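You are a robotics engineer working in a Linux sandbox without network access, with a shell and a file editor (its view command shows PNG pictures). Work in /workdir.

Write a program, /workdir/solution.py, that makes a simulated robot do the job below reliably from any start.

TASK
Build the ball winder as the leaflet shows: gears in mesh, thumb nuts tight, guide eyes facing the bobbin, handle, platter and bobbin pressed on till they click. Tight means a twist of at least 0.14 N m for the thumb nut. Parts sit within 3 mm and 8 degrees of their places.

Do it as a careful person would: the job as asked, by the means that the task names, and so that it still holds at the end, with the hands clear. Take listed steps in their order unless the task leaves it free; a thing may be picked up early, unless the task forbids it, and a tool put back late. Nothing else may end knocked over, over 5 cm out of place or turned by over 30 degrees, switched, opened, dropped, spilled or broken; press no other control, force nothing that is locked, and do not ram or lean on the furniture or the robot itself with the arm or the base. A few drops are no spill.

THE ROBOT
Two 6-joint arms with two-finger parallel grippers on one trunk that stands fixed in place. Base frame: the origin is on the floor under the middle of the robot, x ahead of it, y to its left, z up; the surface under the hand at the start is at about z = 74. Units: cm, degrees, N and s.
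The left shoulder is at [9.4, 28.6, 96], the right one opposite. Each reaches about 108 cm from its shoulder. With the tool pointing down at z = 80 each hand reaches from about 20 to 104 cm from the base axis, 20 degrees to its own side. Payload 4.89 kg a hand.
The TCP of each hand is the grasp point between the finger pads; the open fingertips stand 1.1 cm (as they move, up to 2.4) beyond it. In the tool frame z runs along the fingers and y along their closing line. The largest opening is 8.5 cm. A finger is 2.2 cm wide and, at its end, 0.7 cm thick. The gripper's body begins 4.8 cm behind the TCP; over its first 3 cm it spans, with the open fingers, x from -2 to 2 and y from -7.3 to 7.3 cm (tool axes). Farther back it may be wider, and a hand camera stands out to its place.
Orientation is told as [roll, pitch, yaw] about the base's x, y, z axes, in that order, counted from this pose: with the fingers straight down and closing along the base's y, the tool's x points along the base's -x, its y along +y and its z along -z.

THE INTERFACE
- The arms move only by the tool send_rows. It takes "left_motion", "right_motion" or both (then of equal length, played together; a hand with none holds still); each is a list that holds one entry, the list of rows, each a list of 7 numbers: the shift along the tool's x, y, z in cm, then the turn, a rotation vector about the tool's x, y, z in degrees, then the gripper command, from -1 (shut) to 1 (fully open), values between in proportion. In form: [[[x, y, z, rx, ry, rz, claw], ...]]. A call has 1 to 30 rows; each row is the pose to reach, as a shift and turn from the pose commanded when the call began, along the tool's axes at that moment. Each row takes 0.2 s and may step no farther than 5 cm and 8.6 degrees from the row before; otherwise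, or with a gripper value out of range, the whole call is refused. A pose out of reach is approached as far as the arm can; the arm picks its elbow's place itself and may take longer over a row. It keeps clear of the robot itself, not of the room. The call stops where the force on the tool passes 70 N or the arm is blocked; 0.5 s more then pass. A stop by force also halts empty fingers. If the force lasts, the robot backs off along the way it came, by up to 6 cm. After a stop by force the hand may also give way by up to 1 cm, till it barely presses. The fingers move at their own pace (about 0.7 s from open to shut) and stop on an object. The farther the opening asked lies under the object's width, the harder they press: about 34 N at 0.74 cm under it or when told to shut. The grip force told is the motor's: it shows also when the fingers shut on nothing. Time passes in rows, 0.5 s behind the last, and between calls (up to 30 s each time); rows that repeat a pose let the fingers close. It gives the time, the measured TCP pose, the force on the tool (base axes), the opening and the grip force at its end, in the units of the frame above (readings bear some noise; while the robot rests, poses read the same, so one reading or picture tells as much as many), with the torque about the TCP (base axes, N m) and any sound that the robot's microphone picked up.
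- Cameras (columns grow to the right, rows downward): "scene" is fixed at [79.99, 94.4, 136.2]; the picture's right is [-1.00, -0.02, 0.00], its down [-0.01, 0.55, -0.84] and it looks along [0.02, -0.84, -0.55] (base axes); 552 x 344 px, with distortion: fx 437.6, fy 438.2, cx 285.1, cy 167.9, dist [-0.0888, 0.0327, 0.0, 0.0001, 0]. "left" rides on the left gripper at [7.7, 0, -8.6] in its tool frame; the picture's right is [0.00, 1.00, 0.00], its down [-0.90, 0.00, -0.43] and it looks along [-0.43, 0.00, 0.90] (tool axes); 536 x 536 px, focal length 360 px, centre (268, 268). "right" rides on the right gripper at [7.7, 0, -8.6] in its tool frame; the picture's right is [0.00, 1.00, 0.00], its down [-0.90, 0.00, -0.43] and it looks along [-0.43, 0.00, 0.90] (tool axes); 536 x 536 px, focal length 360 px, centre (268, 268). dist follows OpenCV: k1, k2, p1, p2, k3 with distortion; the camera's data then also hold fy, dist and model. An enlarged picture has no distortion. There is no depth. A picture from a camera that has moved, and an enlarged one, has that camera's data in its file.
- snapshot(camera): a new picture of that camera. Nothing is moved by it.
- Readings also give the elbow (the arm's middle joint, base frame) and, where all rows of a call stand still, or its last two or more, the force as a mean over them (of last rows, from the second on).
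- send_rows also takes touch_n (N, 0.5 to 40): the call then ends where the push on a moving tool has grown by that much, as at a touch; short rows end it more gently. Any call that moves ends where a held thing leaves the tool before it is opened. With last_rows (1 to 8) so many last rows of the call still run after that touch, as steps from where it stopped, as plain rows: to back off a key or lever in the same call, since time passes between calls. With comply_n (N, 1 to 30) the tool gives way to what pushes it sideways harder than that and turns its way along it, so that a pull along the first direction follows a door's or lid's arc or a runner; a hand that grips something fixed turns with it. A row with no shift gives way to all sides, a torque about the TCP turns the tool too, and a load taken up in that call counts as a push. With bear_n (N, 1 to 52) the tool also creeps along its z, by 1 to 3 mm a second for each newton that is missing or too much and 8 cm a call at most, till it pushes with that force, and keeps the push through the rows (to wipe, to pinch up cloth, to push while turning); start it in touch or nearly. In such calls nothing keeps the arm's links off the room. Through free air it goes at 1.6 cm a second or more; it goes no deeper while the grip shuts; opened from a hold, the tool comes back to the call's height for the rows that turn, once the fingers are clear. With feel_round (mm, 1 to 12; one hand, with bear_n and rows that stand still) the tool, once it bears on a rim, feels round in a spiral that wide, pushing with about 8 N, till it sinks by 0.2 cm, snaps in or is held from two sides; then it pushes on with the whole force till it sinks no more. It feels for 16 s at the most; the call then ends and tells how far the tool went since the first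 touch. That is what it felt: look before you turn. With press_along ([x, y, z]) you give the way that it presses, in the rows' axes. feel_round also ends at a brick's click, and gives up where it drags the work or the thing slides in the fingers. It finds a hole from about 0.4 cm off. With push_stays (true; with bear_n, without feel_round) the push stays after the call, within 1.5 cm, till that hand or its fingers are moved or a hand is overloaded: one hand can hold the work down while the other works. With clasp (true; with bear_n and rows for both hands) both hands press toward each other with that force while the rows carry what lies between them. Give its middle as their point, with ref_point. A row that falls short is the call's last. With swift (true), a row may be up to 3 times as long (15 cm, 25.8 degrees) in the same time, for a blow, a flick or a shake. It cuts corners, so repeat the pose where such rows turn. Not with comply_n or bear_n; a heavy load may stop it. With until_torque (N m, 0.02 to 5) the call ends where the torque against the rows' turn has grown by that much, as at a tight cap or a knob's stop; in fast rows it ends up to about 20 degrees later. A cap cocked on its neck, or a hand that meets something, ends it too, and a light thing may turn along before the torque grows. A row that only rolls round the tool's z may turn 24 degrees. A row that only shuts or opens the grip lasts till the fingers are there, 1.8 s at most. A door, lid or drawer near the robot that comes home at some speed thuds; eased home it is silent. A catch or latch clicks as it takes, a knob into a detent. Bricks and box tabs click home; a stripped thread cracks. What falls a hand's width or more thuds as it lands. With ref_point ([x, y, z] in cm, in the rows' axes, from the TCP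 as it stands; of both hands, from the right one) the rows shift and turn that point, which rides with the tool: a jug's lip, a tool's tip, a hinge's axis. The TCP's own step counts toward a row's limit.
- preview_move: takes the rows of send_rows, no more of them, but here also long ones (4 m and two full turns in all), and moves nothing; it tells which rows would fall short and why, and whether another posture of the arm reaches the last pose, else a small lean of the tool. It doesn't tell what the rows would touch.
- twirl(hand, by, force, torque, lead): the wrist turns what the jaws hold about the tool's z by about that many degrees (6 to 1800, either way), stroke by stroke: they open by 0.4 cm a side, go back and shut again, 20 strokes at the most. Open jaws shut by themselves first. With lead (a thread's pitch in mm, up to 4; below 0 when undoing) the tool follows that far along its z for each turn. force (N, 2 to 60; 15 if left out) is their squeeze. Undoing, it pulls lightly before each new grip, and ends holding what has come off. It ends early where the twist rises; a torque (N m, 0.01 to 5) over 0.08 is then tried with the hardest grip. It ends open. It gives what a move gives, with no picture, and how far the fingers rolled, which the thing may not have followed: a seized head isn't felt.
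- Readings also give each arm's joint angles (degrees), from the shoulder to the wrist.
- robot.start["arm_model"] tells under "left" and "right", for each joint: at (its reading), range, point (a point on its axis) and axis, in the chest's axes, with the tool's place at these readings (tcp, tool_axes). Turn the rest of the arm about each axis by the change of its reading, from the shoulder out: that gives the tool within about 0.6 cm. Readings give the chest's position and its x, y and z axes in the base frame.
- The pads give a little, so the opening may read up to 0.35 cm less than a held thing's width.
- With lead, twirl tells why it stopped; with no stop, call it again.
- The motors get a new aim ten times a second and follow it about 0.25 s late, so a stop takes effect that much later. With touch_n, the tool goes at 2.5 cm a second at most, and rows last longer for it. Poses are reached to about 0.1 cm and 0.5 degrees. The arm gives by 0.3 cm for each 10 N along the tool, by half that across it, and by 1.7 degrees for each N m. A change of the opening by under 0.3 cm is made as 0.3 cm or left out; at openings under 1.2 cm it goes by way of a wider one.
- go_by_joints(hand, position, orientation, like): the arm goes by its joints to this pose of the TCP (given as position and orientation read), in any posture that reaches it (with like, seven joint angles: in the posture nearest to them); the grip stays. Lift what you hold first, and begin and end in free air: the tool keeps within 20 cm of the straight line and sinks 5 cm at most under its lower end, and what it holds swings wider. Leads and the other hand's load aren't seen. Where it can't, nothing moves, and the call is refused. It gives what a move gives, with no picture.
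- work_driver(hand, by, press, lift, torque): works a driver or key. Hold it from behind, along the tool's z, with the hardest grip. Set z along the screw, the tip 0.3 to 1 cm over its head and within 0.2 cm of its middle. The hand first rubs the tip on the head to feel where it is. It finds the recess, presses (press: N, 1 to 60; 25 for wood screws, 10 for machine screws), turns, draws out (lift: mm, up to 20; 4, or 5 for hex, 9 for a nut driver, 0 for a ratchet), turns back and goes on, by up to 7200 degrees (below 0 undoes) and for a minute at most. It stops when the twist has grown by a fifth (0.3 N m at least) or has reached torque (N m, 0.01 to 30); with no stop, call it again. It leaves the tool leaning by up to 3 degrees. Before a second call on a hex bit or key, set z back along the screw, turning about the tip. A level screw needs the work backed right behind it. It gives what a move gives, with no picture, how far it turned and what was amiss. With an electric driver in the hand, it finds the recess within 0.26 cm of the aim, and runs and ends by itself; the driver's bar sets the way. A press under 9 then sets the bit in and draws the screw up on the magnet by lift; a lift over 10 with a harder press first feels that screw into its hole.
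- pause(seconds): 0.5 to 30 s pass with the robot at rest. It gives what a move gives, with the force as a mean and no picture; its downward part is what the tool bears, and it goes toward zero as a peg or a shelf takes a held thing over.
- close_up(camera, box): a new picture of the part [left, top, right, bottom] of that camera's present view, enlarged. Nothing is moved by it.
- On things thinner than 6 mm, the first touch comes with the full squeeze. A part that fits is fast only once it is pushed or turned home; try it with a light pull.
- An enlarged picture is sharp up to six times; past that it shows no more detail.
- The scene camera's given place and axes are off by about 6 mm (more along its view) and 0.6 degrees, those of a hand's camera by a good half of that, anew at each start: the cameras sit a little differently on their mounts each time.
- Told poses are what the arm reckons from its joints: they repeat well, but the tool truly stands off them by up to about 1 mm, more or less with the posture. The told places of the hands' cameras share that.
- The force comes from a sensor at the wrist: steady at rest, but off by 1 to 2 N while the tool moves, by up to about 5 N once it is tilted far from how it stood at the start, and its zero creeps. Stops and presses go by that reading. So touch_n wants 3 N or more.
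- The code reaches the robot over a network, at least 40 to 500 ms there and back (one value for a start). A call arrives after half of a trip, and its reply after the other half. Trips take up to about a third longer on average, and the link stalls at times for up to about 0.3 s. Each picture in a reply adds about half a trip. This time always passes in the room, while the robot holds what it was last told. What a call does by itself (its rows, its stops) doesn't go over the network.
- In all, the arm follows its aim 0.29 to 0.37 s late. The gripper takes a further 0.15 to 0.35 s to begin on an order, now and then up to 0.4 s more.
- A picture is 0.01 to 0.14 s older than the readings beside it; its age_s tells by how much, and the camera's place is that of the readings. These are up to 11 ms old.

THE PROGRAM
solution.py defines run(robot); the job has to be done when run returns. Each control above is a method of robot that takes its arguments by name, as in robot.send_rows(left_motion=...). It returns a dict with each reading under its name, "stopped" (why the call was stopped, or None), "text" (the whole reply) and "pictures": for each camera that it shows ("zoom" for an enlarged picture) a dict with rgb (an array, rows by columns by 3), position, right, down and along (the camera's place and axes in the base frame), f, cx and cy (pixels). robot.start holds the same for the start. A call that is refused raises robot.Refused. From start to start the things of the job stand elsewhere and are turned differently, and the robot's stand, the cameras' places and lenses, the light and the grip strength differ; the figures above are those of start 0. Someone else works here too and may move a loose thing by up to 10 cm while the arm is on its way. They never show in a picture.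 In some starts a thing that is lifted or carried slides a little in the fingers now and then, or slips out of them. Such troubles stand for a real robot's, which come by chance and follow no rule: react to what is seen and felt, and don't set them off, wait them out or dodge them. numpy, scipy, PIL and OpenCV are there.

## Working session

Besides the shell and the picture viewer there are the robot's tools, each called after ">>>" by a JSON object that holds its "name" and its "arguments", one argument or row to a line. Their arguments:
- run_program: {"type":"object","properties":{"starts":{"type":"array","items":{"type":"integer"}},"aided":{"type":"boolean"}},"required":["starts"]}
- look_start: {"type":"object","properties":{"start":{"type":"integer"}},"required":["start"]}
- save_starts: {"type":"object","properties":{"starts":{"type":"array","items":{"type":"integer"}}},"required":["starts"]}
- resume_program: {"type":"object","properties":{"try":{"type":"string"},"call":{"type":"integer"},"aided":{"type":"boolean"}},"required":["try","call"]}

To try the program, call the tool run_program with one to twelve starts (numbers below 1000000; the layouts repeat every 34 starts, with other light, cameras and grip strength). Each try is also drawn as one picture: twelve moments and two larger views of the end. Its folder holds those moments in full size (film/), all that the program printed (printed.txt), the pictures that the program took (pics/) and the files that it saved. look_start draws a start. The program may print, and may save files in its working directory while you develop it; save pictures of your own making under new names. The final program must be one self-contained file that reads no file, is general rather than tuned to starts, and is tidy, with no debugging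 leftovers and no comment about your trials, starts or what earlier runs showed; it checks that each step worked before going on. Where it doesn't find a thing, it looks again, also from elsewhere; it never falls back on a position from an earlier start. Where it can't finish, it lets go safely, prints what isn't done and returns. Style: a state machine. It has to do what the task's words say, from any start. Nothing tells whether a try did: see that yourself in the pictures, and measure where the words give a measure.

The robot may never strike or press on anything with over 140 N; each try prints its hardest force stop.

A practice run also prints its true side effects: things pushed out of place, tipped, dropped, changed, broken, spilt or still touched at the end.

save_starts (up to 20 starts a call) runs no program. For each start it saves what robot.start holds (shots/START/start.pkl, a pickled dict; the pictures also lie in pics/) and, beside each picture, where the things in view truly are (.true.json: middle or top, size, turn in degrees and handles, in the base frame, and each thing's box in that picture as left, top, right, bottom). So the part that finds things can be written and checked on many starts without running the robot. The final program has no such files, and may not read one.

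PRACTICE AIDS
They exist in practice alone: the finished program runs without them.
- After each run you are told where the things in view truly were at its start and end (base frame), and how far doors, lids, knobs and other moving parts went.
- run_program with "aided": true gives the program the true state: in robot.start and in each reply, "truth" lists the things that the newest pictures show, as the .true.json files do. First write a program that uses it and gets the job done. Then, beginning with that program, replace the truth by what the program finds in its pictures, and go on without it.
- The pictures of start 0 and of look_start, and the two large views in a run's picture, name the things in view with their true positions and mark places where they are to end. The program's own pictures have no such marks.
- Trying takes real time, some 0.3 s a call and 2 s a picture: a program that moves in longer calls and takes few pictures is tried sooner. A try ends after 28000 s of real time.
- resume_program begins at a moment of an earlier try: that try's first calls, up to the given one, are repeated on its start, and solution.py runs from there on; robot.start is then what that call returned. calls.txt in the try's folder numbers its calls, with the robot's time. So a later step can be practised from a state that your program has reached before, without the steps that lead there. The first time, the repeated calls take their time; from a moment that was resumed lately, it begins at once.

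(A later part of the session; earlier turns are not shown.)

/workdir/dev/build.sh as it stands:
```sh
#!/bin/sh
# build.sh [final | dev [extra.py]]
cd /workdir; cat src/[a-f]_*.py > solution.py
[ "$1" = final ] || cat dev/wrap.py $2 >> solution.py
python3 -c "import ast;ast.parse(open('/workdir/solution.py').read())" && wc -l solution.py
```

```bash
cd /workdir && sed -n 1001,1440p solution.py
```

```text
        """A picture of the hand's camera, with the fingers marked as blocking it."""
        view = View(picture, self.tint, self.correction)
        self.mounts.append(self.measured.inverse() @ view.told)
        view.tool = view.told @ self.mount.inverse()
        fingers = [box(*ranges) for ranges in finger_boxes(self.width)]
        view.blocked = grown(view.silhouette(fingers, view.tool), 2)
        return view

    @property
    def mount(self):
        """The camera's told pose in the tool frame, averaged over the readings so far."""
        rotation = Rotation.from_matrix([mount.R for mount in self.mounts]).mean()
        return Pose(np.mean([mount.p for mount in self.mounts], axis=0), rotation.as_matrix())


# --------------------------------------------------------------------------------------------
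# Planning
# --------------------------------------------------------------------------------------------

JOINT_BULK = np.vstack([circle(6.0, 0.0, 12), circle(4.2, -4.2, 8), [(0.0, 0.0, -6.0)]])
LYING_HEIGHT = 4.2      # no part that has fallen over is higher
UPSIDE_DOWN = 120       # the lean beyond which a part has to be turned over
CLEARANCES = {0.0: np.inf, 0.2: 80, 0.6: 20, 1.0: 8}    # the cost of less room round the hand


class Bench:
    """What is known of the things on the table."""

    def __init__(self, base):
        self.mat = self.block = None
        self.loose = []
        self.lost = None    # a part that may have moved, at the place where it last was
        self.built = {}     # each fitted part by its step, as a pose in the frame of the base
        self.found_on(base)

    def found_on(self, base):
        """Sets the frame of the work place: x along the base, y away from the robot."""
        self.base = base
        self.site = base.pose if base.pose.R[:, 1] @ base.pose.p > 0 else base.pose.spun(180)

    @property
    def level(self):
        return self.site.p[2]

    @property
    def facing(self):
        """The bearing across the base, toward the leaflet."""
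        return self.site.heading + 90

    @property
    def fitted(self):
        return [Thing(step.kind, self.base.pose @ pose, True) for step, pose in self.built.items()]

    @property
    def things(self):
        boards = [board for board in (self.base, self.mat, self.block) if board]
        return boards + self.fitted + self.loose

    def lying(self, kind):
        return [thing for thing in self.loose if thing.kind is kind]

    def is_taken(self, thing):
        """Whether another part is known to be in a thing's place."""
        return any(norm(thing.middle - other.middle) < (thing.kind.width + other.kind.width) / 3.8
                   for other in self.loose + self.fitted)

    def missing(self, kind):
        """How many parts of a kind are neither fitted nor known to lie about."""
        return (sum(step.kind is kind for step in STEPS)
                - sum(thing.kind is kind for thing in self.things))

    def seat(self, step):
        """Where a step's part belongs; a gear is spun so that it meshes with its neighbour."""
        poses = {done.kind: pose for done, pose in self.built.items()}
        seat = poses[CRANK] @ step.seat if step.kind is HANDLE else step.seat
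        if step.kind in MESHES_WITH:
            mate = MESHES_WITH[step.kind]
            seat = seat.spun(wrap(180 - mate.teeth * poses[mate].heading) / step.kind.teeth)
        return self.base.pose @ seat

    def relief(self, margin, without=None):
        things = [thing for thing in self.things if thing is not without]
        return Relief(things + [Thing(LEAFLET, self.site)], self.level - 0.6, margin)

    def reliefs(self, without=None):
        return {margin: self.relief(margin, without) for margin in CLEARANCES}

    def skyline(self):
        """The relief that the hand keeps above on its way."""
        things = self.things + [Thing(LEAFLET, self.site)] + ([self.lost] if self.lost else [])
        return Relief(things, self.level + LYING_HEIGHT, 1.5)


class Relief:
    """The height of whatever stands on the table, cell by cell, widened by a margin."""
    CORNER, CELL, SIZE = np.array([0.0, -95.0]), 0.2, np.array([800, 950])

    def __init__(self, things, floor, margin):
        heights = np.zeros(self.SIZE[::-1], np.float32)
        solids = [thing.pose(piece) for thing in things for piece in thing.kind.solid]
        for solid in sorted(solids, key=lambda points: points[:, 2].max()):
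            paint(heights, self.cells(solid), solid[:, 2].max())
        self.heights = np.maximum(grown(heights, margin / self.CELL), floor)

    def cells(self, points):
        return (points[:, :2] - self.CORNER) / self.CELL

    def gap(self, points):
        """How far some points could sink before one of them touches."""
        columns, rows = np.clip(np.round(self.cells(points)), 0, self.SIZE - 1).astype(int).T
        return (points[:, 2] - self.heights[rows, columns]).min()


def slant(held):
    """The tool's tilt at which the part in its fingers is upright."""
    return np.degrees(np.arctan2(held.pose.axis[0], -held.pose.axis[2]))


def steady_tilts(held):
    """The tool's tilts from which the held part comes to stand or to lie, with their costs."""
    leans = {share * held.kind.settles: 200 + 30 * abs(share) for share in (0, -0.5, 0.5, -1, 1)}
    leans |= {-90: 500, 90: 500}
    return {wrap(slant(held) + lean): cost for lean, cost in leans.items()}


def any_tilts(held):
    """All tilts of the tool; the nearer upright the held part, the less they cost."""
    return {tilt: 4 * abs(wrap(slant(held) - tilt)) for tilt in range(-65, 66, 5)}


def between_pads(thing, tool):
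    """A part in the frame of the tool, as the shut pads centre it and square it up."""
    pose = tool.inverse() @ thing.pose
    rotation = Rotation.align_vectors([pose.axis * (1, 0, 1)], [pose.axis])[0].as_matrix() @ pose.R
    if thing.kind.tenon:
        rotation = rotation @ turn(z=wrap(bearing(rotation[1]), 90))
    return Thing(thing.kind, Pose(pose.p * (1, 0, 1), rotation))


def placing(held, target, yaw):
    """The aim, near a yaw, that brings the part in the fingers to an upright pose."""
    tilt = slant(held)
    if held.kind.period:
        heading = (Aim(target.p, yaw, tilt).pose @ held.pose).heading
        yaw += wrap(target.heading - heading, held.kind.period)
    return Aim.bringing(held.pose.p, target.p, yaw, tilt)


def picking(thing, yaw, tilt):
    """The aim at which the pads lie as low on a part's neck as they may."""
    low, high = thing.kind.neck
    angle = np.radians(slant(thing.at(Aim(thing.pose.p, yaw, tilt).pose.inverse() @ thing.pose)))
    along, across = np.cos(angle), np.sin(angle)
    aside = np.clip(-2 * across, -0.5, 0.5) if high - low < 1.2 and along > 0.4 else 0.0
    hold = low + 0.5 * along + (PAD_HALF_WIDTH - abs(aside)) * abs(across)
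    hold = hold if along > 0.4 else (low + high) / 2
    pad = (aside, 0.0, fingertip(thing.kind.width) - 0.5)
    return Aim.bringing(pad, thing.pose(UP * hold), yaw, tilt)


class Planner:
    """Chooses poses that the arm reaches and at which it touches nothing, and ways between."""

    def __init__(self, arm, bench):
        self.arm, self.bench = arm, bench

    def gap(self, relief, aim, cloud):
        joints = self.arm.posture(aim)[1]
        return relief.gap(np.vstack([aim.pose(cloud), *(joints[:, None] + JOINT_BULK)]))

    def reaches(self, aim, spare=0.3):
        return self.arm.posture(aim)[0] > spare

    def drawn_in(self, aim, spare=0.15):
        """An aim brought toward the shoulder until the arm has some reach to spare."""
        inward = (self.arm.root - aim.p) * (1, 1, 0)
        nearer = (aim.shifted(by * inward / norm(inward)) for by in np.arange(0, 5 + spare, 0.5))
        return next((near for near in nearer if self.reaches(near, spare)), aim)

    def cloud(self, opening):
        """The points of the hand and of what it holds, in the tool frame."""
        held = self.arm.held
        if not held:
            return hand_points(opening)
        core = np.outer(np.linspace(0, held.kind.height, 8), UP)
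        return np.vstack([hand_points(self.arm.width), *map(held.pose, held.kind.solid + [core])])

    def route(self, goal, opening):
        """The corners of a way up, across everything and down to a goal."""
        start, relief = self.arm.aim, self.bench.skyline()
        cloud = np.vstack([self.cloud(self.arm.opening), self.cloud(opening)])
        if self.arm.held and not covers(self.bench.base, start.p, 6):
            start = self.drawn_in(start, 3.5)
        spoke = ((start.p + goal.p) / 2 - self.arm.root) * (1, 1, 0)
        pivots = [start.p, goal.p] + [goal.p * UP + self.arm.root * (1, 1, 0)
                                      + radius * spoke / norm(spoke) for radius in (68, 52)]
        detours = [[Aim(p, start.yaw, start.tilt), Aim(p, goal.yaw, goal.tilt)] for p in pivots]

        def along(corners):
            legs = (a.way_to(b, 1.5) for a, b in itertools.pairwise(corners))
            return [corners[0], *itertools.chain(*legs)]

        for detour in [[]] + detours:
            corners = [start, *detour, goal]
            safe = 0.8 + max(aim.p[2] - self.gap(relief, aim, cloud) for aim in along(corners))
            raised = (aim.at_height(max(aim.p[2], safe)) for aim in corners)
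            corners = [self.arm.aim, *map(self.drawn_in, raised), goal]
            if all(self.reaches(aim, 0.0) for aim in along(corners)[2:]):
                return corners[1:]
        raise Trouble("the arm has no free way there")

    def travel(self, goal, opening=WIDE_OPEN):
        """Moves the hand to a goal; empty fingers take a new opening once they are clear."""
        arm = self.arm
        for number, corner in enumerate(self.route(goal, opening)):
            if number and not arm.held:
                arm.opening = opening
            if len(arm.aim.way_to(corner, 0.02, 0.2)) > 1:
                arm.move(corner, 3.5 if number else 2.0)

    def viewpoint(self, place, distance, yaw, tilt):
        """The aim nearest to a yaw and a tilt from which the camera sees a place, or None."""
        sight = self.arm.mount.p + distance * (turn(y=-17.5) @ UP)
        cloud, relief = self.cloud(WIDE_OPEN), self.bench.skyline()
        changes = itertools.product(range(-180, 180, 15), range(-50, 31, 10), (0, 4, 8, 14))
        for swing, nod, rise in sorted(changes, key=lambda c: np.abs(c) @ (0.5, 1.0, 3.0)):
            aim = Aim.bringing(sight, place, yaw + swing, np.clip(tilt + nod, -40, 50))
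            aim = self.arm.unwound(aim.shifted(rise * UP))
            if self.reaches(aim, 1.0) and self.gap(relief, aim, cloud) > 0.8:
                return aim
        return None

    def strain(self, aim, cloud, reliefs):
        """What speaks against an aim: little reach to spare, or little room round the hand."""
        spare = self.arm.posture(aim)[0]
        if spare < 0.3:
            return np.inf
        cramped = (cost for margin, cost in CLEARANCES.items()
                   if self.gap(reliefs[margin], aim, cloud) < 0.0)
        return 12 * max(0.0, 2.0 - spare) + next(cramped, 0)

    def picks(self, thing):
        """The ways to take a part, as (cost, aim), the best first."""
        kind, pose = thing.kind, thing.pose
        if 6 < pose.lean < 174:
            yaws = bearing(pose.axis) + np.array([0, 180])
        elif kind.tenon:
            yaws = pose.heading + np.arange(0, 360, 90)
        else:
            yaws = self.bench.facing + np.arange(0, 360, 10)
        whole, others = self.bench.relief(0.2), self.bench.reliefs(without=thing)
        shut, spread = hand_points(kind.width), hand_points(kind.width + OPEN_BY)
        options = []
        for yaw, tilt in itertools.product(yaws, range(-55, 66, 5)):
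            aim = self.arm.unwound(picking(thing, yaw, tilt))
            if self.reaches(aim):
                gap = min(self.gap(others[0.2], aim, shut), self.gap(whole, aim, spread))
                lift = max(0.0, 0.1 - gap)
                aim = aim.shifted(lift * UP)
                cost = self.strain(aim, spread, others) + abs(tilt) + 40 * lift
                if lift < (0.25 if pose.lean < 45 else 0.55) and cost < np.inf:
                    options.append((cost + 0.03 * abs(aim.yaw - self.arm.plane(aim.pose)), aim))
        return sorted(options, key=lambda option: option[0])

    def pinch(self, thing):
        """Any aim and opening at which the fingers get round a part that lies awkwardly."""
        kind, relief, tip = thing.kind, self.bench.relief(0.2), fingertip(thing.kind.width)
        hands = {opening: hand_points(opening) + UP * (tip - fingertip(opening))
                 for opening in np.linspace(kind.width + 1.0, WIDE_OPEN, 7)}
        least, choice = np.inf, None
        for along, aside, yaw, tilt in box((0, -0.2, 0.2, -0.35, 0.35), (0, -0.7, 0.7),
                                           range(0, 360, 15), range(-55, 56, 11)):
            hold = thing.pose(UP * (0.5 + along) * kind.height)
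            aim = self.arm.unwound(Aim.bringing((aside, 0, tip - 0.5), hold, yaw, tilt))
            skew = np.arcsin(0.999 * abs(aim.pose.R[:, 1] @ thing.pose.axis))
            steep = tilt
            if thing.pose.lean > UPSIDE_DOWN:
                steep = 2 * slant(thing.at(aim.pose.inverse() @ thing.pose))
            cost = abs(steep) + 100 * abs(along) + 30 * abs(aside) + 40 * np.sin(2 * skew)
            for opening, hand in hands.items() if cost < least and self.reaches(aim) else ():
                lift = max(0.0, 0.1 - self.gap(relief, aim, hand))
                if lift < 0.55 and cost + 40 * lift < least:
                    least, choice = cost + 40 * lift, (aim.shifted(lift * UP), opening)
        if choice is None:
            raise Trouble("it lies where the fingers cannot take it")
        return choice

    def spots(self, kind, near, without):
        """Some free places on the mat, well within reach, the nearest to a point first."""
        bench, room = self.bench, kind.size / 2 + 2.5
        relief = bench.relief(1.0, without=without)
        patch = np.vstack([circle(radius, 0.2) for radius in np.linspace(0, room, 5)])
        places = bench.site(box(range(-36, 37, 2), range(-16, 13, 2), [0]))
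        free = [place for place in places
                if covers(bench.mat, place, -room) and relief.gap(place + patch) > 0
                and self.reaches(self.arm.unwound(Aim(place, bench.facing)), 6.0)]
        return sorted(free, key=lambda place: norm(place - near))[::8]

    def seatings(self, held, seat):
        """The aims that would put the held part on its seat, as (cost, aim)."""
        steep = abs(slant(held))
        if steep < (8 if held.kind in (NUT, COLLAR) else 62):
            for yaw in self.bench.facing + np.arange(0, 360, 15):
                yield steep, placing(held, seat, yaw)

    def settings(self, held, spots, tilts):
        """The aims that would set the held part down for a better grip, as (cost, aim)."""
        kind, corners = held.kind, np.vstack(held.kind.solid)
        for tilt, spot, yaw in itertools.product(tilts, spots, range(0, 360, 30)):
            if abs(tilt) < 66:
                rest = Aim(np.zeros(3), yaw, tilt).pose @ held.pose
                place = spot - rest(kind.middle) * (1, 1, 0) - UP * rest(corners)[:, 2].min()
                away = rest.axis[:2] @ (spot - self.arm.root)[:2] / norm(spot - self.arm.root)
                yield tilts[tilt] + 20 * away + abs(tilt) / 2, Aim(place, yaw, tilt)

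    def best(self, options, kind, near_yaw, reliefs=None):
        """The best of some ways to put a part down, as (cost, aim); the aim may be None."""
        reliefs = reliefs or self.bench.reliefs()
        cloud = hand_points(kind.width + RELEASE_BY) - (0, 0, 0.15)
        best = np.inf, None
        for cost, aim in options:
            aim = self.arm.unwound(aim)
            cost += 0.04 * abs(aim.yaw - near_yaw)
            if cost < best[0]:
                best = min(best, (cost + self.strain(aim, cloud, reliefs), aim),
                           key=lambda option: option[0])
        return best

    def aside(self, pinched):
        """The aim at which the held part is set down, as upright as the grip allows."""
        aim, held = self.arm.aim, self.arm.held
        spots, tilts = self.spots(held.kind, aim.p, None), steady_tilts(held)
        if pinched:
            tilts = any_tilts(held) if self.arm.carried.pose.lean > UPSIDE_DOWN else {aim.tilt: 0}
        choices = [(spots[:3], tilts), (spots, tilts), (spots[:6], any_tilts(held))]
        for (places, tilts), drop in itertools.product(choices, (0.0, 0.4)):
            options = self.settings(held, [place + drop * UP for place in places], tilts)
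            if goal := self.best(options, held.kind, aim.yaw)[1]:
                return goal
        raise Trouble("there is no place to set it down")

    def pick_for(self, thing, seat):
        """The grip that takes a part to its seat or at least to a better place; else None."""
        reliefs = self.bench.reliefs(without=thing)
        spots = self.spots(thing.kind, thing.middle, thing)[:3]
        least, choice = np.inf, None
        for cost, aim in self.picks(thing)[:120]:
            if cost < least:
                held = thing.at(aim.pose.inverse() @ thing.pose)
                asides = self.settings(held, spots, steady_tilts(held)) if least > 200 else []
                options = itertools.chain(self.seatings(held, seat), asides)
                cost += self.best(options, thing.kind, aim.yaw, reliefs)[0]
                if cost < least:
                    least, choice = cost, aim
        return choice


# --------------------------------------------------------------------------------------------
# Looking about
# --------------------------------------------------------------------------------------------

# Larger parts come first, so that a piece of one is not taken for a smaller part of its colour.
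SEARCH_ORDER = [CRANK, BOBBIN, PINION, IDLER, COLLAR, PLATTER, TALL_GUIDE, SHORT_GUIDE, HANDLE, NUT]

# Each view of the base: the place along it, the distance, the yaw and the tilt.
CALIBRATION_VIEWS = [(-7, 30, 0, 0), (7, 26, 0, -30), (9, 22, 90, 5), (-5, 26, 80, -20),
                     (0, 23, 170, 10)]

# Each sweep along the mat: its stops along and across the base, the yaw and tilt, the distance.
SWEEPS = [((36, 12, -12, -36), -4, 0, 0, 42),
          ((-44, -22, 0, 22, 44), -10, 25, 10, 36),
          ((48, 28, 8, -8, -28, -48), 8, -10, -10, 36)]


class Scout:
    """Looks at things with the hand's camera and keeps the record of the bench."""

    def __init__(self, planner):
        self.planner, self.arm, self.bench = planner, planner.arm, planner.bench

    def look(self):
        view = self.arm.look()
        return view.behind([self.arm.carried]) if self.arm.held else view

    def look_from(self, aim):
        if aim is None:
            raise Trouble("the camera cannot be brought there")
        self.planner.travel(aim)
        return self.look()

    def look_at(self, place, distance, swing=0.0, tilt=0.0):
        yaw = self.bench.facing + swing
        return self.look_from(self.planner.viewpoint(place, distance, yaw, tilt))

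    def calibrate(self):
        """Measures the camera's seat on the hand, its colour cast and the base's pose."""
        arm, bench = self.arm, self.bench
        inward = -np.sign(bench.facing)
        views = [self.look_at(bench.site((along, 0, BASE_TOP)), distance, inward * swing, tilt)
                 for along, distance, swing, tilt in CALIBRATION_VIEWS]
        base = find_slab(views, BASE, bench.level)
        if base is None:
            raise Trouble("the base is not where it was seen")
        correction, base, misfit = calibrate(views, base)
        if misfit > 0.4 or min(judged([view], base).edges for view in views) < 0.5:
            raise Trouble("the views of the base do not agree")
        arm.correction, arm.tint = correction, mat_tint(views, base)
        bench.found_on(with_sockets_aligned(views, base))

    def base_in(self, view):
        """The base as a view shows it, and how far that is from its known place."""
        known, views = self.bench.base, [view.behind(self.bench.fitted)]
        base = max((fit(views, known, 0.3 * ON_SUPPORT, reach=reach) for reach in (0.08, 0.3)),
                   key=lambda found: found.edges)
        corners = BASE.pieces[0]
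        shift = norm(base.pose(corners) - known.pose(corners)).max()
        return base, shift if base.edges > 0.5 else np.inf

    def overlook(self):
        """Looks over the winder: where its base stands, and how its gears are turned."""
        bench = self.bench
        for attempt in range(3):
            view = self.look_at(bench.base.pose(4 * UP), 27, 0, -15)
            base, shift = self.base_in(view)
            if shift < np.inf:
                bench.base = base if shift > 0.1 else bench.base
                break
            views = [self.look_at(bench.site((along, 0, 0)), 42, 20 * attempt) for along in (-8, 8)]
            base = find_slab(views, BASE, bench.level) or bench.base
            base.pose = max(base.pose, base.pose.spun(180),
                            key=lambda pose: pose.R[:, 0] @ bench.base.pose.R[:, 0])
            bench.base = fit(views, base, ON_SUPPORT, reach=1.2)
        else:
            raise Trouble("the base is not where it was")
        for step, gear in zip(bench.built, bench.fitted):
            if step.kind.teeth and bench.missing(HANDLE) + len(bench.lying(HANDLE)):
                found = with_details([view], fit([view], gear, SPINNING))
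                bench.built[step] = bench.base.pose.inverse() @ found.pose

    def places_of(self, kind, view, z):
```

```bash
cd /workdir && sed -n 1441,1873p solution.py
```

```text
        """Places on or near the mat at which a view shows a patch of a kind's colour."""
        bench = self.bench
        evidence = unexplained(view, kind, bench.things)
        if kind.colour == "pale":
            evidence *= 1 - grown(1 - view.silhouette(MAT.pieces, bench.mat.pose), 6)
        return [place for place in patches(view, kind, evidence, z) if covers(bench.mat, place, 14)]

    def survey(self, sweep, kinds):
        """Notes the mat, the block and the upright parts of some kinds. Returns its views."""
        bench = self.bench
        stops, across, swing, tilt, distance = SWEEPS[sweep % len(SWEEPS)]
        places = [bench.site((along, across, 0)) for along in stops]
        places = min(places, places[::-1], key=lambda way: norm(way[0] - self.arm.aim.p))
        views = [self.look_at(place, distance, swing, tilt) for place in places]
        mat = find_slab(views, MAT, bench.level, lambda middles: norm(middles - bench.site.p) < 18)
        if mat and not (bench.mat and bench.mat.fill > mat.fill):
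            bench.mat = mat
        if bench.mat is None:
            raise Trouble("the mat is not in sight")
        bench.block = find_slab(views, BLOCK, bench.level, lambda middles:
                                covers(bench.mat, middles, 4) & ~covers(bench.base, middles, 2.2))
        bench.loose = []
        for kind in kinds:
            if bench.missing(kind):
                self.note_upright(kind, views)
        return views

    def note_upright(self, kind, views):
        bench = self.bench
        sunk, spins = bool(kind.tenon), range(0, 90 if kind.tenon else 1, 15)
        z = bench.level + kind.middle[2] + (BLOCK.height - TENON if sunk else 0.0)
        sightings = []
        for view in views:
            for place in self.places_of(kind, view, z):
                guess = Thing(kind, Pose(place - kind.middle), sunk)
                thing = track(view, guess, 1.5, spins)
                showing = [other for other in views if other.sees(thing.middle[None])[0]]
                if showing and thing.edges > 0.45 and not covers(bench.base, thing.middle):
                    sightings += [fit(showing, thing.at(thing.pose.spun(spin)), ON_SUPPORT)
                                  for spin in spins]
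        for thing in sorted(sightings, key=lambda seen: -seen.score):
            if thing.sure and bench.missing(kind) and not bench.is_taken(thing):
                bench.loose.append(with_details(views, thing))

    def suspects(self, kind, views, near):
        """The places at which a part that was lost near a point may lie, the likeliest first."""
        ranked, places = [], []
        for view in views:
            evidence = unexplained(view, kind, self.bench.things)
            for place in self.places_of(kind, view, self.bench.level + 1.5):
                window = Window(view, evidence, kind, place, 1.0)
                contrast = max(window.match(guess)[0] for guess in attitudes(kind, place))
                merit = contrast + 0.2 * covers(self.bench.mat, place, -1)
                ranked.append((0.008 * norm((place - near)[:2]) - merit, place))
        for _, place in sorted(ranked, key=lambda pair: pair[0]):
            if all(norm(place - other) > 2.0 + kind.size / 4 for other in places):
                places.append(place)
        return places

    def study(self, kind, place):
        """Looks at a place from three sides for a part that may lie or lean in any way."""
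        bench = self.bench
        aims = [self.planner.viewpoint(place, 24, bench.facing + swing, tilt)
                for swing, tilt in ((-25, -15), (30, 20), (85, -15))]
        if None in aims:
            return None
        views = [self.look_from(aim) for aim in aims]
        thing = fit_anyhow(views, kind, place, bench.things)
        if not thing.sure or bench.is_taken(thing):
            return None
        if min(thing.pose.lean, 180 - thing.pose.lean) < max(6, 26 / kind.size):
            rotation = turn(z=thing.pose.heading) @ turn(x=180 * (thing.pose.lean > 90))
            thing.pose = Pose(thing.middle - rotation @ kind.middle, rotation)
        return thing

    def lies_other_way_up(self, collar):
        """Tells a collar's sides apart by the chamfer in its foot, in a close look.

        The plain top also fits the inner edge of the chamfer, so it has to fit clearly better.
        """
        views = [self.arm.look_closely(collar)]
        same, other = (fit(views, guess, ON_SUPPORT) for guess in (collar, turned_over(collar)))
        return other.edges > same.edges + 0.03 - 0.1 * collar.pose.axis[2]

    def held_part(self):
        """Measures how the part sits between the fingers."""
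        arm, held = self.arm, self.arm.held
        view = arm.look_closely(arm.carried)
        expected, frame = view.tool @ held.pose, turn(z=arm.aim.yaw)
        freedom = IN_FINGERS * (1, 1, 1, 1, 1, 1 if held.kind.teeth else 0.01)
        found = fit([view], held.at(expected), freedom, frame)
        if found.edges < 0.95:
            slides = box((0, -0.5, 0.5), [0], -0.6 * np.arange(6),
                         [0], (0, -6, 6, -14, 14, -26, 26), [0])
            guesses = (nudged(expected, view.tool(1.5 * UP), frame, slide) for slide in slides)
            slid = max((fit([view], held.at(guess), freedom, frame) for guess in guesses),
                       key=lambda thing: thing.edges)
            found = slid if slid.edges > found.edges + 0.04 else found
        return between_pads(found, view.tool) if found.edges > 0.55 else None

# --------------------------------------------------------------------------------------------
# The job
# --------------------------------------------------------------------------------------------

State = enum.Enum("State", "FIND_BASE CALIBRATE SEARCH APPROACH GRASP CARRY INSERT SETTLE SCREW "
                           "PRESS RELEASE INSPECT SET_DOWN RECOVER LET_GO WITHDRAW DONE")

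SETBACKS_PER_STEP = 12
TOUCH, NUDGE = 4.0, 8.0
CLICK_FORCES = (26.0, 36.0, 46.0)
NUT_TORQUE = 0.2
NUT_PITCH = 1.25        # mm


class Builder:
    """The state machine. Each state is a method that returns the next state."""

    def __init__(self, robot):
        self.robot = robot
        self.arms = [Arm(robot, side) for side in ("left", "right")]
        self.arm = self.bench = self.planner = self.scout = None
        self.todo = list(STEPS)
        self.setbacks = 0
        self.part = None        # the loose part that the hand is going for
        self.goal = None        # the aim at which it is taken or put down
        self.pinching = False   # the grip only serves to bring the part to a better place
        self.silent = set()     # the steps whose part was pushed hard without a click

    def run(self):
        state = State.FIND_BASE
        while state is not State.DONE:
            try:
                state = getattr(self, state.name.lower())()
            except Exception as trouble:    # whatever went wrong, the hand has to get clear
                state = self.after_setback(state, trouble)
        for step in self.todo:
            print(f"Not done: the {step.kind.name} on {step.where}.")
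        for step in self.silent:
            print(f"No click was heard from the {step.kind.name}.")
        if not self.todo and not self.silent:
            print("The ball winder is built.")

    def after_setback(self, state, trouble):
        print(f"{state.name} ({self.kind.name if self.todo else 'at the end'}): {trouble}")
        self.setbacks += 1
        if isinstance(trouble, Dropped):
            self.bench.lost = trouble.thing
        elif state in (State.APPROACH, State.GRASP) and self.part in self.bench.loose:
            self.bench.loose.remove(self.part)
            self.bench.lost = self.part
        if state in (State.LET_GO, State.WITHDRAW):
            return State(state.value + 1)
        if self.setbacks > SETBACKS_PER_STEP:
            return State.LET_GO if self.planner else State.DONE
        return State.FIND_BASE if state in (State.FIND_BASE, State.CALIBRATE) else State.RECOVER

    @property
    def kind(self):
        return self.todo[0].kind

    @property
    def seat(self):
        return self.bench.seat(self.todo[0])

    @property
    def above_goal(self):
        return self.arm.measured.p[2] - self.goal.p[2]

    @property
    def caught(self):
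        return self.above_goal > self.kind.proud and not self.arm.clicked

    def find_base(self):
        """Finds the base roughly, chooses the arm that reaches best and parks the other."""
        if self.setbacks:
            views = [View(self.robot.snapshot(camera="scene")["pictures"]["scene"])]
            for arm, swing in itertools.product(self.arms, (-35, 35)):
                arm.move(Aim(arm.home.p + (2.0 * self.setbacks, 0, 0), swing, -20))
                views.append(arm.look())
        else:
            views = [View(self.robot.start["pictures"]["scene"])]
            views += [arm.first_view for arm in self.arms]
        base = find_slab(views, BASE, MAT_LEVEL)
        if base is None:
            raise Trouble("the base is not in sight")
        ends = base.pose(box((-40, 40), [0], [0]))
        self.arm, idle = sorted(self.arms, key=lambda arm: norm(ends - arm.root).max())
        idle.move(idle.home)
        self.bench = Bench(base)
        self.planner = Planner(self.arm, self.bench)
        self.scout = Scout(self.planner)
        return State.CALIBRATE

    def calibrate(self):
        self.scout.calibrate()
        self.setbacks = 0
        return State.SEARCH

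    def search(self):
        """Surveys the mat. A part that was lost is studied closely wherever its colour shows."""
        bench, kind, sweep = self.bench, self.kind, max(0, self.setbacks - 1)
        upright = [other for other in SEARCH_ORDER if other is not kind or self.setbacks % 2 == 0]
        views = self.scout.survey(sweep, upright)
        if not bench.missing(kind):
            return State.APPROACH
        near = bench.lost.pose.p if bench.lost else bench.site.p
        suspects = self.scout.suspects(kind, views, near)[:bench.missing(kind) + 2 + sweep]
        if bench.lost and norm((near - self.seat.p)[:2]) < 2.0:
            suspects.insert(0, self.seat(kind.middle))
        while suspects and bench.missing(kind):
            if thing := self.scout.study(kind, suspects.pop(0)):
                bench.loose.append(thing)
        if bench.missing(kind):
            raise Trouble("it is not in sight")
        return State.APPROACH

    def follow_part(self, leeway):
        """Looks at the part again and shifts the goal with it."""
        view = self.arm.look()
        before, found = self.part, track(view, self.part, 2.0)
        round_on_top = not before.kind.tenon and not 6 < before.pose.lean < 174
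        swing = 0.0 if round_on_top else (found.pose @ before.pose.inverse()).heading
        if not found.sure or norm(found.middle - before.middle) > leeway:
            raise Trouble("it is no longer where it was")
        if abs(swing) > 8:
            self.bench.loose += [with_details([view], found)] if before.sunk else []
            raise Trouble("it is not turned as it seemed")
        self.goal = Aim.bringing(self.goal.pose.inverse()(before.middle), found.middle,
                                 self.goal.yaw + swing, self.goal.tilt)
        self.part.pose = found.pose

    def approach(self):
        """Brings the open fingers round a part of the kind that comes next."""
        arm, kind = self.arm, self.kind
        if self.bench.missing(kind):
            return State.SEARCH
        self.part = min(self.bench.lying(kind), key=lambda thing: norm(thing.middle - self.seat.p))
        self.goal, opening = self.planner.pick_for(self.part, self.seat), kind.width + OPEN_BY
        self.pinching = self.goal is None
        if self.pinching:
            self.goal, opening = self.planner.pinch(self.part)
        top = self.part.pose(np.vstack(kind.solid))[:, 2].max()
        self.planner.travel(self.planner.drawn_in(self.goal.at_height(top + 6.0)), opening)
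        self.follow_part(1.0)
        if kind is COLLAR and self.scout.lies_other_way_up(self.part):
            self.bench.loose.append(turned_over(self.part))
            raise Trouble("it lies the other way up")
        arm.opening = opening
        arm.move(self.planner.drawn_in(self.goal.at_height(top + 4.0)))
        if arm.feel_to(self.goal, 1.5 * TOUCH, 0.5) and self.above_goal > 0.3:
            raise Trouble("the fingers met something on their way down")
        return State.GRASP

    def grasp(self):
        """Shuts the fingers on the part. One that is already on its axle or pin is not lifted."""
        arm, kind, opening = self.arm, self.kind, self.arm.opening
        self.follow_part(0.6)
        if norm(self.goal.p - arm.measured.p) > 0.1:
            arm.move(self.goal.at_height(max(self.goal.p[2], arm.aim.p[2])))
        arm.grip(SHUT)
        if arm.width < EMPTY or abs(arm.width - kind.width) > 0.4 and not self.pinching:
            arm.grip(opening)
            raise Trouble("the fingers did not shut on it")
        self.bench.loose.remove(self.part)
        self.bench.lost = None
        if self.pinching:
            arm.held = Thing(kind, arm.measured.inverse() @ self.part.pose)
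            return State.SET_DOWN
        arm.held = between_pads(self.part, arm.measured)
        if sits_at(self.part, self.seat, kind.entry):
            self.goal = placing(arm.held, self.seat, arm.aim.yaw)
            return State.SETTLE
        arm.clicked = False
        return State.CARRY

    def carry(self):
        """Brings the part over its seat, and checks the base and the grip there."""
        arm, kind, planner = self.arm, self.kind, self.planner
        self.goal = planner.best(planner.seatings(arm.held, self.seat), kind, arm.aim.yaw)[1]
        if self.goal is None:
            return State.SET_DOWN
        planner.travel(self.goal.shifted(UP * (kind.entry + 1.5)))
        if self.scout.base_in(self.scout.look())[1] > 0.5:
            raise Trouble("the base is not where it was")
        held = self.scout.held_part()
        if held is None:
            return State.SET_DOWN
        arm.held, self.goal = held, placing(held, self.seat, self.goal.yaw)
        if abs(self.goal.tilt - arm.aim.tilt) > 5 or not planner.reaches(self.goal):
            raise Trouble("it has turned in the fingers")
        return State.INSERT

    def turns(self, *swings):
        """The aims that spin the held part about its own axis through some angles."""
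        start, foot = self.arm.aim, self.arm.held.pose.p
        yaws = [np.linspace(a, b, 2 + int(abs(b - a) / 6))[1:]
                for a, b in itertools.pairwise((0, *swings))]
        aims = [Aim.bringing(foot, start.pose(foot), start.yaw + yaw, start.tilt)
                for yaw in np.concatenate(yaws)]
        return [start, *itertools.takewhile(self.planner.reaches, aims)]

    def insert(self):
        """Lowers the part until it touches."""
        self.arm.move(self.goal.shifted(UP * (self.kind.entry + 0.5)))
        if not self.arm.feel_to(self.goal.shifted(-0.7 * UP), TOUCH):
            raise Trouble("it did not meet its seat")
        return State.SETTLE

    def settle(self):
        """Where the part catches, nudges it, then feels for the hole or rocks it into mesh."""
        arm, kind, held = self.arm, self.kind, self.arm.held
        if self.caught:
            arm.press(NUDGE, min(1.0 + self.above_goal, 5.0))
        if self.caught:
            arm.held = self.scout.held_part() or held
            self.goal = placing(arm.held, self.seat, self.goal.yaw)
        if self.caught and self.above_goal > kind.entry - 0.4:
            if norm(arm.held.pose.p - held.pose.p) > 0.35:
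                raise Trouble("it has slid in the fingers")
            arm.press(NUDGE, 1.0, feel_round=4)
            if norm((arm.measured.p - self.goal.p)[:2]) > 0.5:
                raise Trouble("it does not find its seat")
        rock = 200 / kind.teeth if kind.teeth else 3.0
        for _ in range(3):
            if self.caught and self.above_goal < kind.entry - 0.4:
                arm.send(self.turns(0, 0, rock, rock, -rock, -rock, 0, 0), **arm.pressing(NUDGE))
        if not self.caught:
            return State.SCREW if kind is NUT else State.PRESS
        if self.above_goal < kind.entry - 1.0:
            self.leave_on_seat(3.0)     # pulling it off again could lift the base
        raise Trouble("it does not go down to its seat")

    def leave_on_seat(self, rise):
        if self.arm.held:
            self.bench.lost = self.arm.release(self.kind.width + RELEASE_BY)
        self.arm.rise(rise)

    def screw(self):
        """Starts the nut on its thread, then runs it down until the twist is reached."""
        arm = self.arm
        arm.send(self.turns(-90), until_torque=NUT_TORQUE, **arm.pressing(TOUCH))
        self.leave_on_seat(0.3)
        for height in (0.65, 0.35, 0.2, 0.2, 0.2):
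            arm.move(picking(Thing(NUT, self.seat.shifted(height * UP)), arm.aim.yaw, 0.0))
            stopped = arm.twirl(by=1800, force=20, torque=NUT_TORQUE, lead=NUT_PITCH)["stopped"]
            if stopped and "torque" in stopped:
                return State.RELEASE
        raise Trouble("it does not come tight")

    def press(self):
        """Pushes the part home; one that has to click is pushed until it is heard."""
        arm, step = self.arm, self.todo[0]
        if not step.kind.clicks:
            arm.press(10.0 if step.kind.tenon else TOUCH, 1.0)
            return State.RELEASE
        for force in CLICK_FORCES:
            arm.press(force, 2.4)
            if arm.clicked:
                self.silent.discard(step)
                return State.RELEASE
        if step in self.silent:
            return State.RELEASE
        self.silent.add(step)
        self.leave_on_seat(3.0)
        raise Trouble("it does not click")

    def release(self):
        self.bench.built[self.todo[0]] = self.bench.base.pose.inverse() @ self.seat
        self.leave_on_seat(3.0)
        return State.INSPECT

    def inspect(self):
        """Checks in a picture that the part sits on its seat."""
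        bench, step = self.bench, self.todo[0]
        self.scout.overlook()
        seat = bench.base.pose @ bench.built.pop(step)
        expected = Thing(step.kind, seat, True)
        view = self.arm.look_closely(expected)
        found = with_details([view], fit([view], expected, ON_AXLE))
        if found.edges < 0.5 or not sits_at(found, seat):
            found = self.scout.study(step.kind, expected.middle)
            if not (found and sits_at(found, seat, 0.3 * step.kind.clicks)):
                bench.loose += [found] if found else []
                raise Trouble("it is not on its seat")
        bench.built[step] = bench.base.pose.inverse() @ seat
        self.todo.pop(0)
        self.setbacks, bench.lost = 0, None
        return State.APPROACH if self.todo else State.WITHDRAW

    def put_aside(self):
        """Sets the held part down on a free place of the mat."""
        arm, goal = self.arm, self.planner.aside(self.pinching)
        self.planner.travel(goal.shifted(3.5 * UP))
        arm.feel_to(goal.shifted(-1.0 * UP), TOUCH)
        self.bench.lost = arm.release(arm.width + OPEN_BY)

    def set_down(self):
        self.put_aside()
        if thing := self.scout.study(self.kind, self.bench.lost.middle):
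            self.bench.loose.append(thing)
        raise Trouble("it was set down for a better grip")

    def recover(self):
        """Gets clear, looks over the winder, and takes up the step again."""
        arm = self.arm
        if self.todo[0] in self.bench.built:
            return State.INSPECT
        if arm.held and self.pinching:
            return State.SET_DOWN
        self.scout.overlook()
        return State.CARRY if arm.held else State.APPROACH

    def let_go(self):
        if self.arm.held:
            self.put_aside()
        return State.WITHDRAW

    def withdraw(self):
        self.planner.travel(self.arm.home)
        return State.DONE


def sits_at(thing, seat, proud=0.0):
    """Whether a part is on its seat, or no more than some way above it."""
    off, kind = seat.inverse() @ thing.pose, thing.kind
    shift = off(kind.middle) - kind.middle
    askew = abs(wrap(off.heading, 180)) if kind.tenon else 0.0
    leeway = 1.5 if kind is HANDLE else 0.3     # the handle's seat turns with the crank
    return norm(shift - UP * np.clip(shift[2], 0, proud)) < leeway and max(off.lean, askew) < 8


def run(robot):
    Builder(robot).run()
```

```bash
cd /workdir && ls src && tail -c 120 src/e_*.py | cat -A | tail -4 && echo >> $(ls src/e_*.py) && dev/build.sh final && grep -n -B4 "^# The job" solution.py && (python3 -m pyflakes solution.py 2>/dev/null; awk 'length>100' solution.py | wc -l) && md5sum solution.py && cp solution.py dev/final_candidate.py
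```

```text
a_model.py
b_vision.py
c_arm.py
d_plan.py
e_scout.py
f_build.py
lid.edges > found.edges + 0.04 else found$
        return between_pads(found, view.tool) if found.edges > 0.55 else None$
1874 solution.py
1539-        return between_pads(found, view.tool) if found.edges > 0.55 else None
1540-
1541-
1542-# --------------------------------------------------------------------------------------------
1543:# The job
0
7053b7a1b5d5e3dd647bc288ab49ace3  solution.py
```

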